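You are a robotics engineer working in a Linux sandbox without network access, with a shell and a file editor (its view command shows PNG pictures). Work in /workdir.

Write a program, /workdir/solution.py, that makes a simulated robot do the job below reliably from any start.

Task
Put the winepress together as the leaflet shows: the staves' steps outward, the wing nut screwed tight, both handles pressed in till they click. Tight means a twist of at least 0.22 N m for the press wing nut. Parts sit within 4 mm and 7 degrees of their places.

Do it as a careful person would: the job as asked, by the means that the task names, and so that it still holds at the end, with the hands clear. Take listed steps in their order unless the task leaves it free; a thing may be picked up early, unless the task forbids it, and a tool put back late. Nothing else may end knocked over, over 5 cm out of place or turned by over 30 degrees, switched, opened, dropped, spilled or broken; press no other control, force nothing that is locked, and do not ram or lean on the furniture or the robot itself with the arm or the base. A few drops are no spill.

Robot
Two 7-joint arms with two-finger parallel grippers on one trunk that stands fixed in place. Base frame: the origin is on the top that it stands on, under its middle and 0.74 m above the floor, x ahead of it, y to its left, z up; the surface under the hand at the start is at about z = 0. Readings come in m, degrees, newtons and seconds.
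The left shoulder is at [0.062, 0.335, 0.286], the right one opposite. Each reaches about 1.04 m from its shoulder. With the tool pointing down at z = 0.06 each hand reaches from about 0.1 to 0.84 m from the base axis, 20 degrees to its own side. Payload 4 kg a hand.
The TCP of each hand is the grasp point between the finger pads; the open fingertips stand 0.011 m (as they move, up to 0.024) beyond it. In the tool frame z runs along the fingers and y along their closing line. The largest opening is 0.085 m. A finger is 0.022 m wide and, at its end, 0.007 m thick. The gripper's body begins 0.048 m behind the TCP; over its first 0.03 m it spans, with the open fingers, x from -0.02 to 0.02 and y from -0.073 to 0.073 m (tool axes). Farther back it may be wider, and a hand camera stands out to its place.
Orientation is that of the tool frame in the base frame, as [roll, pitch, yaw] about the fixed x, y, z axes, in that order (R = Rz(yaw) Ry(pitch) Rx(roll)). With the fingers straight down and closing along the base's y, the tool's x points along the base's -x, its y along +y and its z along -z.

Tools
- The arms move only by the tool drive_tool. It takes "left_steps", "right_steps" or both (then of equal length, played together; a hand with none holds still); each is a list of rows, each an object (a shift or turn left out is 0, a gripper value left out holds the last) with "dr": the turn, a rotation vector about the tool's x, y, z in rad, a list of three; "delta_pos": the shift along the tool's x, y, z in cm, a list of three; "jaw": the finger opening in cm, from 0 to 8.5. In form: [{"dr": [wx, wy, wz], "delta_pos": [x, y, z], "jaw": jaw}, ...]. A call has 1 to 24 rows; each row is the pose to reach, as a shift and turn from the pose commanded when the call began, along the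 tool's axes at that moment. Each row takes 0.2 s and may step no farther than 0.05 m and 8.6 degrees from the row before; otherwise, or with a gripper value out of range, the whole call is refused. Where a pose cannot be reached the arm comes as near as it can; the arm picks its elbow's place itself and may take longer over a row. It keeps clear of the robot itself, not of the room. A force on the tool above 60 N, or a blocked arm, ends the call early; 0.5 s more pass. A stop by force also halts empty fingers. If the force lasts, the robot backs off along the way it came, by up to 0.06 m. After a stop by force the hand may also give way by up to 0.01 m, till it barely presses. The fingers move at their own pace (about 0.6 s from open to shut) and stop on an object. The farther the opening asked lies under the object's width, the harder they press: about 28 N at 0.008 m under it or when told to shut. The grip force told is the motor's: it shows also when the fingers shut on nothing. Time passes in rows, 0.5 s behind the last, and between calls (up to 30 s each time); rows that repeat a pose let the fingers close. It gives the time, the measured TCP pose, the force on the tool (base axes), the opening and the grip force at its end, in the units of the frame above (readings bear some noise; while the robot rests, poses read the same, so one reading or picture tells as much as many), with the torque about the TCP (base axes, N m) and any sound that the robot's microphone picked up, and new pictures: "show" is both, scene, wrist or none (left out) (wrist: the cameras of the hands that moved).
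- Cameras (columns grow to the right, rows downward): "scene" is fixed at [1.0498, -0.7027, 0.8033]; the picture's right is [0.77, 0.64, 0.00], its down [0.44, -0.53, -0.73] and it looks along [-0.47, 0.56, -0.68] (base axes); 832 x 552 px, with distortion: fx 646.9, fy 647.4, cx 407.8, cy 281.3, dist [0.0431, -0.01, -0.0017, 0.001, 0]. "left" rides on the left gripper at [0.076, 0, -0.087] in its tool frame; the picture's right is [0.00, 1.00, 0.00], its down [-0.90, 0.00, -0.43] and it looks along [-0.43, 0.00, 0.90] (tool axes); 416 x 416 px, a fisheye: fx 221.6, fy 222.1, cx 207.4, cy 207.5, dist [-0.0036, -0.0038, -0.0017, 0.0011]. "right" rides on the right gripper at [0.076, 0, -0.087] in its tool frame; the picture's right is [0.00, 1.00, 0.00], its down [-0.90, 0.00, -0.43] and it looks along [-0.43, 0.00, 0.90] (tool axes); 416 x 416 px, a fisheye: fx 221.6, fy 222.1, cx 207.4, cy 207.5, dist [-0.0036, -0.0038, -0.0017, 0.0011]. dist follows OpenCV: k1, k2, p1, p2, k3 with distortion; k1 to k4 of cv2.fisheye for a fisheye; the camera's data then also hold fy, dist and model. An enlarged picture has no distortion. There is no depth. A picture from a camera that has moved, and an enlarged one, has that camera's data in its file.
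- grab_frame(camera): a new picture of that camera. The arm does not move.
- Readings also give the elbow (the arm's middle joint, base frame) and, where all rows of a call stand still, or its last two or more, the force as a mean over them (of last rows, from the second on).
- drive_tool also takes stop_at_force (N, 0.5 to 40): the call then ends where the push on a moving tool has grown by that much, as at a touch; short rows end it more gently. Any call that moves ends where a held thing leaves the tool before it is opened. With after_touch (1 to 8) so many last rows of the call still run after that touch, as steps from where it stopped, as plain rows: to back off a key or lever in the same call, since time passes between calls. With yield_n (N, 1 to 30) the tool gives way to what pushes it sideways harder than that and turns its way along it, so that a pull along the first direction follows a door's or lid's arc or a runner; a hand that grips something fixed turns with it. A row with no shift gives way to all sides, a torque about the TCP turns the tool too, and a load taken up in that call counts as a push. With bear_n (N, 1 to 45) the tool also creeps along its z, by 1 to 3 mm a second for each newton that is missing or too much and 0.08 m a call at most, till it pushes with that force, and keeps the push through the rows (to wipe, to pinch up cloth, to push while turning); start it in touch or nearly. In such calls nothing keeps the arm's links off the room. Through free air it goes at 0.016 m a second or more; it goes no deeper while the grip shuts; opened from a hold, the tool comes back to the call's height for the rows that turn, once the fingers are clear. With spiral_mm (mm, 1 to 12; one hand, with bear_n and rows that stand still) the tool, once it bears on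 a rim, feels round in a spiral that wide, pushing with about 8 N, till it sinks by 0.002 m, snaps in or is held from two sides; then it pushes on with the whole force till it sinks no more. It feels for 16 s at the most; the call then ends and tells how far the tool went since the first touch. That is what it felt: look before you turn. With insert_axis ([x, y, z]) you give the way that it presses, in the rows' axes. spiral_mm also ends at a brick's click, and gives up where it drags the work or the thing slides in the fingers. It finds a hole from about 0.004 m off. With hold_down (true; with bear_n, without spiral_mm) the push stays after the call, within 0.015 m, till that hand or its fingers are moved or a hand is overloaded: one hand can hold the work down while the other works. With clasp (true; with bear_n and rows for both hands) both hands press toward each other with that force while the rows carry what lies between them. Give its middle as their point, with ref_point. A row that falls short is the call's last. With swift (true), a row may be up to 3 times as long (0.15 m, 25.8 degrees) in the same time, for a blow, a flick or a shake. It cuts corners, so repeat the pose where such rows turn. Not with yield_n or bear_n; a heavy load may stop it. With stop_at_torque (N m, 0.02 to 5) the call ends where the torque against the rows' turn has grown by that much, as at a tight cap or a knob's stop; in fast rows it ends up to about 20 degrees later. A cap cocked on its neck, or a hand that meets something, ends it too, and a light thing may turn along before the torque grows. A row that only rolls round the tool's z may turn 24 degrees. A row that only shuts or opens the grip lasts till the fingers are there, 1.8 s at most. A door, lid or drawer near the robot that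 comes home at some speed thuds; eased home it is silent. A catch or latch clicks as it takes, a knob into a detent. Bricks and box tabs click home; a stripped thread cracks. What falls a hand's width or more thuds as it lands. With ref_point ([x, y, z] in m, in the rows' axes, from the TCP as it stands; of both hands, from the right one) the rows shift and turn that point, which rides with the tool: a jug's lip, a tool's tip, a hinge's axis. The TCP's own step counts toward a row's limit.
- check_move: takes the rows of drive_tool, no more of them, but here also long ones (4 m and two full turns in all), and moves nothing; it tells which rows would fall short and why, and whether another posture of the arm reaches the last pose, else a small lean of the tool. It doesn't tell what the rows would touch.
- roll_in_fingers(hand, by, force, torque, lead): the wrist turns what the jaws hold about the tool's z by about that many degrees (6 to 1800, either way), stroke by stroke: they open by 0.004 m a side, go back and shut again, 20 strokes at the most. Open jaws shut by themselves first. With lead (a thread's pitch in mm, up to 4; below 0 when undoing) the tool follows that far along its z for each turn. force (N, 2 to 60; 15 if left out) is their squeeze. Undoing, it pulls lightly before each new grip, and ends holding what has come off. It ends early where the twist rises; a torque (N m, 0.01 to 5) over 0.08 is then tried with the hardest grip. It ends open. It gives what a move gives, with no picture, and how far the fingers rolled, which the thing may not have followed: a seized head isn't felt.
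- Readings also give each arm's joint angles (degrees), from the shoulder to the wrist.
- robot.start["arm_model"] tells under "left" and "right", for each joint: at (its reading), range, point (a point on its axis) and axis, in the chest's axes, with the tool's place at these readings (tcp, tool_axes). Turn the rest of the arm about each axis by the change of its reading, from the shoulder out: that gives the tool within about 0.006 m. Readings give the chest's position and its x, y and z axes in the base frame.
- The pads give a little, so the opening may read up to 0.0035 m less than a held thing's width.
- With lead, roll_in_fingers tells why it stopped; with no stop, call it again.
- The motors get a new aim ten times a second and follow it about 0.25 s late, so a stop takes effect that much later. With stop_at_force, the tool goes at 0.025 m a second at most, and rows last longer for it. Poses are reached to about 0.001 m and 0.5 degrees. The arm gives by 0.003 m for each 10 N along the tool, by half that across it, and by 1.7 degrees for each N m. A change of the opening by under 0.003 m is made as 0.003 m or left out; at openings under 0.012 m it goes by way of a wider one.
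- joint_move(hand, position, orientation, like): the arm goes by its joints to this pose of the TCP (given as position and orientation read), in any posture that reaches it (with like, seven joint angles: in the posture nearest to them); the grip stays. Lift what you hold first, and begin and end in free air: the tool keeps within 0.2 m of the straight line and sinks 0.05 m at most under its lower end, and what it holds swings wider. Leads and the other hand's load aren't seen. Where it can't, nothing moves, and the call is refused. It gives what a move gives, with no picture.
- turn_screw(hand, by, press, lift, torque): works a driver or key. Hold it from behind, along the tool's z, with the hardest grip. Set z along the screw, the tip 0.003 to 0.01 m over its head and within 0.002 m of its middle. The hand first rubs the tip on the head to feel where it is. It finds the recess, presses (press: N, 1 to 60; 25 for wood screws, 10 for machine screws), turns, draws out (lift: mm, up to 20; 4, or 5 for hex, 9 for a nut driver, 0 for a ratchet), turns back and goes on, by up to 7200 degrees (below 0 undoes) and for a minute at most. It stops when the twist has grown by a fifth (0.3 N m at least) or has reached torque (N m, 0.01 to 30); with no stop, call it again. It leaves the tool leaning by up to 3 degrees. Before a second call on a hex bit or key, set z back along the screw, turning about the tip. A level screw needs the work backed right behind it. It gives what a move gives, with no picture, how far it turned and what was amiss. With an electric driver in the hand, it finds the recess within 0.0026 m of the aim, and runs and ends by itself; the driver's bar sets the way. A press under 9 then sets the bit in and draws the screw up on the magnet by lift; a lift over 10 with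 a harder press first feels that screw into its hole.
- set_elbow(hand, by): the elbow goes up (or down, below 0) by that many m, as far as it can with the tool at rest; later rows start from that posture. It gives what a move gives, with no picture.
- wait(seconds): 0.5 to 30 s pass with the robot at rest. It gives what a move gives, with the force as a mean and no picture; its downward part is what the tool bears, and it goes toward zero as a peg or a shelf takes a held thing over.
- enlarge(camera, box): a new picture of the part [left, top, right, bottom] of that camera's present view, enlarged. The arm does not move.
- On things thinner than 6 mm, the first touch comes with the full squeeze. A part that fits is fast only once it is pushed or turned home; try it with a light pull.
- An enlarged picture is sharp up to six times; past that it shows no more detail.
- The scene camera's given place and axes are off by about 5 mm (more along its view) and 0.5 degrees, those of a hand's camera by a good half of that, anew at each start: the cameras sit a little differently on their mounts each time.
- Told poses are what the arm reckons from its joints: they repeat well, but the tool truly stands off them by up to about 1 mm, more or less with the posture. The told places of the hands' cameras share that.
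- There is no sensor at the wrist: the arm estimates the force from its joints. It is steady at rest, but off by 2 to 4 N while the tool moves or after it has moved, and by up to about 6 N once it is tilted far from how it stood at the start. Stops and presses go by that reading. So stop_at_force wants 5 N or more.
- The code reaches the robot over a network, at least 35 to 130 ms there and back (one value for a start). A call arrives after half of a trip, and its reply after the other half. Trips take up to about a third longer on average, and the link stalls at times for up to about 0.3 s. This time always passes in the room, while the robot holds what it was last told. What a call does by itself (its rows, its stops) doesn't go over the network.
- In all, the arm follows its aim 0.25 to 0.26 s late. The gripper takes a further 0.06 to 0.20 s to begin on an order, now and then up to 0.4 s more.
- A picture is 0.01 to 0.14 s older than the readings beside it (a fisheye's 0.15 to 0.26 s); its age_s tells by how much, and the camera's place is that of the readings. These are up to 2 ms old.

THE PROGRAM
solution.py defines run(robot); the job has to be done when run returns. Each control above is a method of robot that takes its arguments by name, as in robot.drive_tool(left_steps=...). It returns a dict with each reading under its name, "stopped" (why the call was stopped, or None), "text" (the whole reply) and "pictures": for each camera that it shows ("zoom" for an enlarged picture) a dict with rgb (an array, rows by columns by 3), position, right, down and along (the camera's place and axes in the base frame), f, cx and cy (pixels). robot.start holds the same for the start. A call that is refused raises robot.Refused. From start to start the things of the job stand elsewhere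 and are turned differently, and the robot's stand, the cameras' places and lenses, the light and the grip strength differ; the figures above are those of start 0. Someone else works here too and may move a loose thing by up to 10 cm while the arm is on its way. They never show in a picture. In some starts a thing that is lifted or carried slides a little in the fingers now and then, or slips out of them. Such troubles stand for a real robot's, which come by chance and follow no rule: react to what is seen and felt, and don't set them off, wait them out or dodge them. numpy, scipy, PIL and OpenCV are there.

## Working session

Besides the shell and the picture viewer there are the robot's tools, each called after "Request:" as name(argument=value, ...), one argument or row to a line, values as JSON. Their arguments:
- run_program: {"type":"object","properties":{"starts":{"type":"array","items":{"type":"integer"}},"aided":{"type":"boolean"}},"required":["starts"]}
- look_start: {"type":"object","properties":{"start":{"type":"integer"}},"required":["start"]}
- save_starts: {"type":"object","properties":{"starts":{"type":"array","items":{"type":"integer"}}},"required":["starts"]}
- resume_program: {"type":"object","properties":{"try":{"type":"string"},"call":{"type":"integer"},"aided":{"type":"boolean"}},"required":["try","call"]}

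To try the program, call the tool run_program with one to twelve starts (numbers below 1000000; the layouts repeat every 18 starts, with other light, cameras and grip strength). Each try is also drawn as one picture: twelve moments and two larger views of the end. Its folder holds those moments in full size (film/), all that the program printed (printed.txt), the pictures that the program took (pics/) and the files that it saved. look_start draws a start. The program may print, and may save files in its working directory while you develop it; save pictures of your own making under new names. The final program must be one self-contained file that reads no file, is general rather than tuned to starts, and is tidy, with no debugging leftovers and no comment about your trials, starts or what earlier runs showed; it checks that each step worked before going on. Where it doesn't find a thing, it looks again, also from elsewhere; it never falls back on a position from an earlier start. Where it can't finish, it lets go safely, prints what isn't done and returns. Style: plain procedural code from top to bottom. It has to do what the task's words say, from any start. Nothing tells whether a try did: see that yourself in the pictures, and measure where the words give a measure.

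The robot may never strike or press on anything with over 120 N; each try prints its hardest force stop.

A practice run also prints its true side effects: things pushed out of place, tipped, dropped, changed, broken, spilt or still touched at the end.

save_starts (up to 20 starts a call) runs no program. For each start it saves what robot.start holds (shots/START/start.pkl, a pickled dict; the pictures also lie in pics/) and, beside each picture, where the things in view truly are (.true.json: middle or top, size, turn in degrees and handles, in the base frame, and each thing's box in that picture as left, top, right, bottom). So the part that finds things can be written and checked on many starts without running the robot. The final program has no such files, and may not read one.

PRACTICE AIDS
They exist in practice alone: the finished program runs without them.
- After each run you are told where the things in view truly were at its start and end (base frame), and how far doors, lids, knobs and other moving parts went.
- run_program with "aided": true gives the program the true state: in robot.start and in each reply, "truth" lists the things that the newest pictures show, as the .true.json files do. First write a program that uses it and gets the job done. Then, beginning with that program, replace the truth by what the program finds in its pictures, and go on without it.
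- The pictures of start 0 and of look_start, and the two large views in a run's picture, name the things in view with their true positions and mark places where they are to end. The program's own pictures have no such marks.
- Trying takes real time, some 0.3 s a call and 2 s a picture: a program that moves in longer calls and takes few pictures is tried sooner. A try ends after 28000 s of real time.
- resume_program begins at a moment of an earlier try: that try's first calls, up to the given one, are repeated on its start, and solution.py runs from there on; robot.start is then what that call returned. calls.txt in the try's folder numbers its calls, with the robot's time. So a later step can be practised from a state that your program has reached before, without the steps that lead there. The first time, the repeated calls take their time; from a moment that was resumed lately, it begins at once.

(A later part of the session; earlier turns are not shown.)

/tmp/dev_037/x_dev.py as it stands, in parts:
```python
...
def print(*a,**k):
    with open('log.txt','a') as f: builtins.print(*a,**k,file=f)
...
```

Request:
resume_program(
  try="037_start68",
  call=685,
)

```text
start 68: the program ran to its end; ended at 1004 s after 26 calls; force stops 0; side effects: none; picture: runs/038_start68/film.png
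truly, at the start (base frame, m): winepress stand middle [0.495, 0.045, 0.088], turned 84.0 degrees; oak stave middle [0.685, -0.367, 0.058], turned 0.0 degrees; oak stave middle [0.685, -0.311, 0.058], turned 0.0 degrees; oak stave middle [0.685, -0.255, 0.058], turned 0.0 degrees; oak stave middle [0.685, -0.199, 0.058], turned 0.0 degrees; oak stave middle [0.685, -0.143, 0.058], turned 0.0 degrees; oak stave middle [0.615, -0.367, 0.058], turned 0.0 degrees; oak stave middle [0.615, -0.311, 0.058], turned 0.0 degrees; oak stave middle [0.615, -0.255, 0.058], turned 0.0 degrees; oak stave middle [0.615, -0.199, 0.058], turned 0.0 degrees; oak stave middle [0.615, -0.143, 0.058], turned 0.0 degrees; press plate middle [0.465, -0.335, 0.031], turned 144.0 degrees; press block middle [0.525, -0.212, 0.021], turned 123.0 degrees; press block middle [0.513, -0.12, 0.021], turned -98.0 degrees; thrust collar middle [0.367, -0.241, 0.005], turned -177.0 degrees; wide hoop middle [0.651, 0.244, 0.015], turned 3.0 degrees
truly, at the end (base frame, m): winepress stand middle [0.495, 0.044, 0.088], turned 84.0 degrees; oak stave middle [0.449, 0.004, 0.086], turned -132.0 degrees; oak stave middle [0.432, 0.034, 0.086], turned -167.0 degrees; oak stave middle [0.481, -0.01, 0.086], turned -96.0 degrees; oak stave middle [0.514, -0.002, 0.086], turned -60.0 degrees; oak stave middle [0.537, 0.023, 0.086], turned -23.0 degrees; oak stave middle [0.523, 0.087, 0.086], turned 47.0 degrees; oak stave middle [0.436, 0.068, 0.086], turned 156.0 degrees; oak stave middle [0.458, 0.093, 0.086], turned 121.0 degrees; oak stave middle [0.492, 0.101, 0.086], turned 84.0 degrees; oak stave middle [0.54, 0.057, 0.086], turned 13.0 degrees; press plate middle [0.487, 0.045, 0.077], turned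 -160.0 degrees; press block middle [0.486, 0.045, 0.111], turned 84.0 degrees; press block middle [0.487, 0.046, 0.136], turned -6.0 degrees; thrust collar middle [0.486, 0.045, 0.153], turned -145.0 degrees; wide hoop middle [0.486, 0.046, 0.083], turned -96.0 degrees
held [-0.26, -0.2, 0.58] yaw 32.9 z 0.1843 o 0.0321
held later [0.33, 0.06, 0.36] yaw 32.7 z 0.1843 o 0.0321
open [0.32, 0.05, 0.1] yaw 31.7 z 0.1843 o 0.0444
open, turned [0.24, -0.03, 0.14] yaw 31.2 z 0.1842 o 0.0444
open, turned [0.43, 0.16, 0.14] yaw 30.4 z 0.1842 o 0.0444
gripped [0.68, 0.26, 0.37] yaw 33.4 z 0.1842 o 0.0321
turned [-0.03, -0.12, 0.36] yaw 33.0 z 0.1841 o 0.0321
turned [-0.15, -0.11, 0.63] yaw 32.5 z 0.1841 o 0.0321
turned [0.73, 0.16, 0.97] yaw 32.0 z 0.1841 o 0.0321
turned [-0.09, -0.14, 0.51] yaw 31.2 z 0.1841 o 0.0321
turned [-0.22, -0.19, 0.72] yaw 30.4 z 0.1842 o 0.0321
turned [0.92, 0.01, 1.05] yaw 29.7 z 0.1842 o 0.0321
turned [-0.04, -0.02, 0.71] yaw 29.1 z 0.1842 o 0.0321
turned [0.11, 0.01, 0.68] yaw 28.4 z 0.1842 o 0.0323
open [0.48, -0.02, 0.0] yaw 26.9 z 0.1842 o 0.0444
```

```bash
cd /workdir; cat > solution.py <<'EOF'
def run(robot):
    s = robot.start
    hand = min(('left', 'right'), key=lambda h: s[h + '_position'][2])
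    def say(tag, r):
        print(tag, r[hand + '_torque'], 'yaw', r[hand + '_orientation'][2], 'z', r[hand + '_position'][2], 'o', r[hand + '_opening'])
    say('held', s)
    say('held later', robot.wait(seconds=2))
    robot.drive_tool(**{hand + '_steps': [dict(jaw=4.4)] * 3})
    say('open', robot.wait(seconds=1))
EOF
grep " wait" runs/037_start52/calls.txt runs/037_start47/calls.txt
```

```text
runs/037_start52/calls.txt:653 933.8 s wait
runs/037_start47/calls.txt:682 1005.0 s wait
```

Request:
resume_program(
  try="037_start52",
  call=653,
)

```text
start 52: the program ran to its end; ended at 940 s after 3 calls; force stops 0; side effects: none; picture: runs/039_start52/film.png
truly, at the start (base frame, m): winepress stand middle [0.516, 0.078, 0.088], turned -118.0 degrees; oak stave middle [0.635, -0.317, 0.058], turned 0.0 degrees; oak stave middle [0.635, -0.261, 0.058], turned 0.0 degrees; oak stave middle [0.635, -0.205, 0.058], turned 0.0 degrees; oak stave middle [0.635, -0.149, 0.058], turned 0.0 degrees; oak stave middle [0.635, -0.093, 0.058], turned 0.0 degrees; oak stave middle [0.565, -0.317, 0.058], turned 0.0 degrees; oak stave middle [0.565, -0.261, 0.058], turned 0.0 degrees; oak stave middle [0.565, -0.205, 0.058], turned 0.0 degrees; oak stave middle [0.565, -0.149, 0.058], turned 0.0 degrees; oak stave middle [0.565, -0.093, 0.058], turned 0.0 degrees; press plate middle [0.408, -0.282, 0.031], turned -41.0 degrees; press block middle [0.465, -0.185, 0.021], turned 90.0 degrees; press block middle [0.451, -0.09, 0.021], turned -178.0 degrees; thrust collar middle [0.366, -0.103, 0.013], turned 54.0 degrees; wide hoop middle [0.595, 0.32, 0.015], turned 90.0 degrees
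truly, at the end (base frame, m): winepress stand middle [0.516, 0.078, 0.088], turned -118.0 degrees; oak stave middle [0.475, 0.049, 0.086], turned -153.0 degrees; oak stave middle [0.469, 0.084, 0.086], turned 171.0 degrees; oak stave middle [0.485, 0.114, 0.086], turned 135.0 degrees; oak stave middle [0.516, 0.129, 0.086], turned 99.0 degrees; oak stave middle [0.579, 0.065, 0.086], turned -10.0 degrees; oak stave middle [0.498, 0.025, 0.086], turned -117.0 degrees; oak stave middle [0.532, 0.019, 0.086], turned -82.0 degrees; oak stave middle [0.563, 0.035, 0.086], turned -46.0 degrees; oak stave middle [0.574, 0.099, 0.086], turned 27.0 degrees; oak stave middle [0.55, 0.123, 0.086], turned 62.0 degrees; press plate middle [0.524, 0.074, 0.077], turned -7.0 degrees; press block middle [0.524, 0.074, 0.136], turned 152.0 degrees; press block middle [0.524, 0.074, 0.111], turned -118.0 degrees; thrust collar middle [0.524, 0.074, 0.153], turned -23.0 degrees; wide hoop middle [0.524, 0.074, 0.083], turned 62.0 degrees
held [-0.23, -0.1, 0.6] yaw 14.7 z 0.1847 o 0.0325
held later [-0.23, -0.05, 0.49] yaw 14.6 z 0.1847 o 0.0325
open [-0.19, 0.11, 0.14] yaw 13.5 z 0.1847 o 0.0437
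```

```bash
cd /workdir; cp /tmp/final_037.py solution.py; cmp solution.py runs/037_start55/solution.py && echo "identical to the tested program"; python3 -c "import ast;ast.parse(open('solution.py').read())" && echo parses; wc -l solution.py; head -22 solution.py; grep -nE "open\(|pickle|imwrite|imread|truth|workdir|np\.load|np\.save" solution.py; grep -n "print(" solution.py; grep -nE "#" solution.py
```

```text
identical to the tested program
parses
2411 solution.py
"""Assembles the winepress kit: staves, hoops, plate, blocks, collar, wing nut and handles.

Lengths are in metres, angles in radians unless a name says degrees, poses are 4 x 4 matrices.
Parts are found by matching edge models of them to the camera pictures.
"""
import functools
import re

import cv2
import numpy as np
from scipy.spatial.transform import Rotation

X, Y, Z = np.eye(3)
MM = 0.001
DEG = np.pi / 180


# ---------------------------------------------------------------- poses

def frame(position=(0, 0, 0), rotation=None):
    pose = np.eye(4)
    pose[:3, 3] = position
2389:            print(f'Trying again: {trouble}.')
2404:        print(f'Stopped: {trouble}. Not done: {", ".join(left)}.')
2411:            print(f'The {hand} hand could not be cleared: {trouble}.')
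18:# ---------------------------------------------------------------- poses
93:# ---------------------------------------------------------------- edge models
94:# A model holds edge samples (point and tangent), turned profiles whose outline depends on the
95:# view, and convex solids that hide what is behind them. Its sizes are given in millimetres.
231:# ---------------------------------------------------------------- the kit and the hand
232:# A part's origin is the middle of its underside; a handle's is the tip of its peg.
387:# ---------------------------------------------------------------- pictures and edge fitting
591:# ---------------------------------------------------------------- arms
831:# ---------------------------------------------------------------- looking
878:# ---------------------------------------------------------------- searching the table
888:# The black hoop shows fewer of its edges than the other parts do.
891:# The ways a part can rest: its pitch, its roll about its own z, and the range and step of its yaw, in degrees.
902:# Turns about a part's own x and z, in degrees, after which it looks much the same.
904:# What a part may lie on: the table, a mat, the rack's holders, the stand's rim and its sockets; or the press.
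1484:# ---------------------------------------------------------------- planning grips and ways
1486:# Where a part can be pinched: the point between the pads, the heading of the closing line in degrees,
1487:# the width there, how far the fingertips reach beyond the point (mm), and a cost for poorer pinches.
1497:# A thin part slips away unless the fingertips come right down beside it.
1852:# ---------------------------------------------------------------- taking and setting down
2012:# ---------------------------------------------------------------- building the press
2015:# Heights over the table: where a part comes to rest when it is put on, and where it first meets the press.
```

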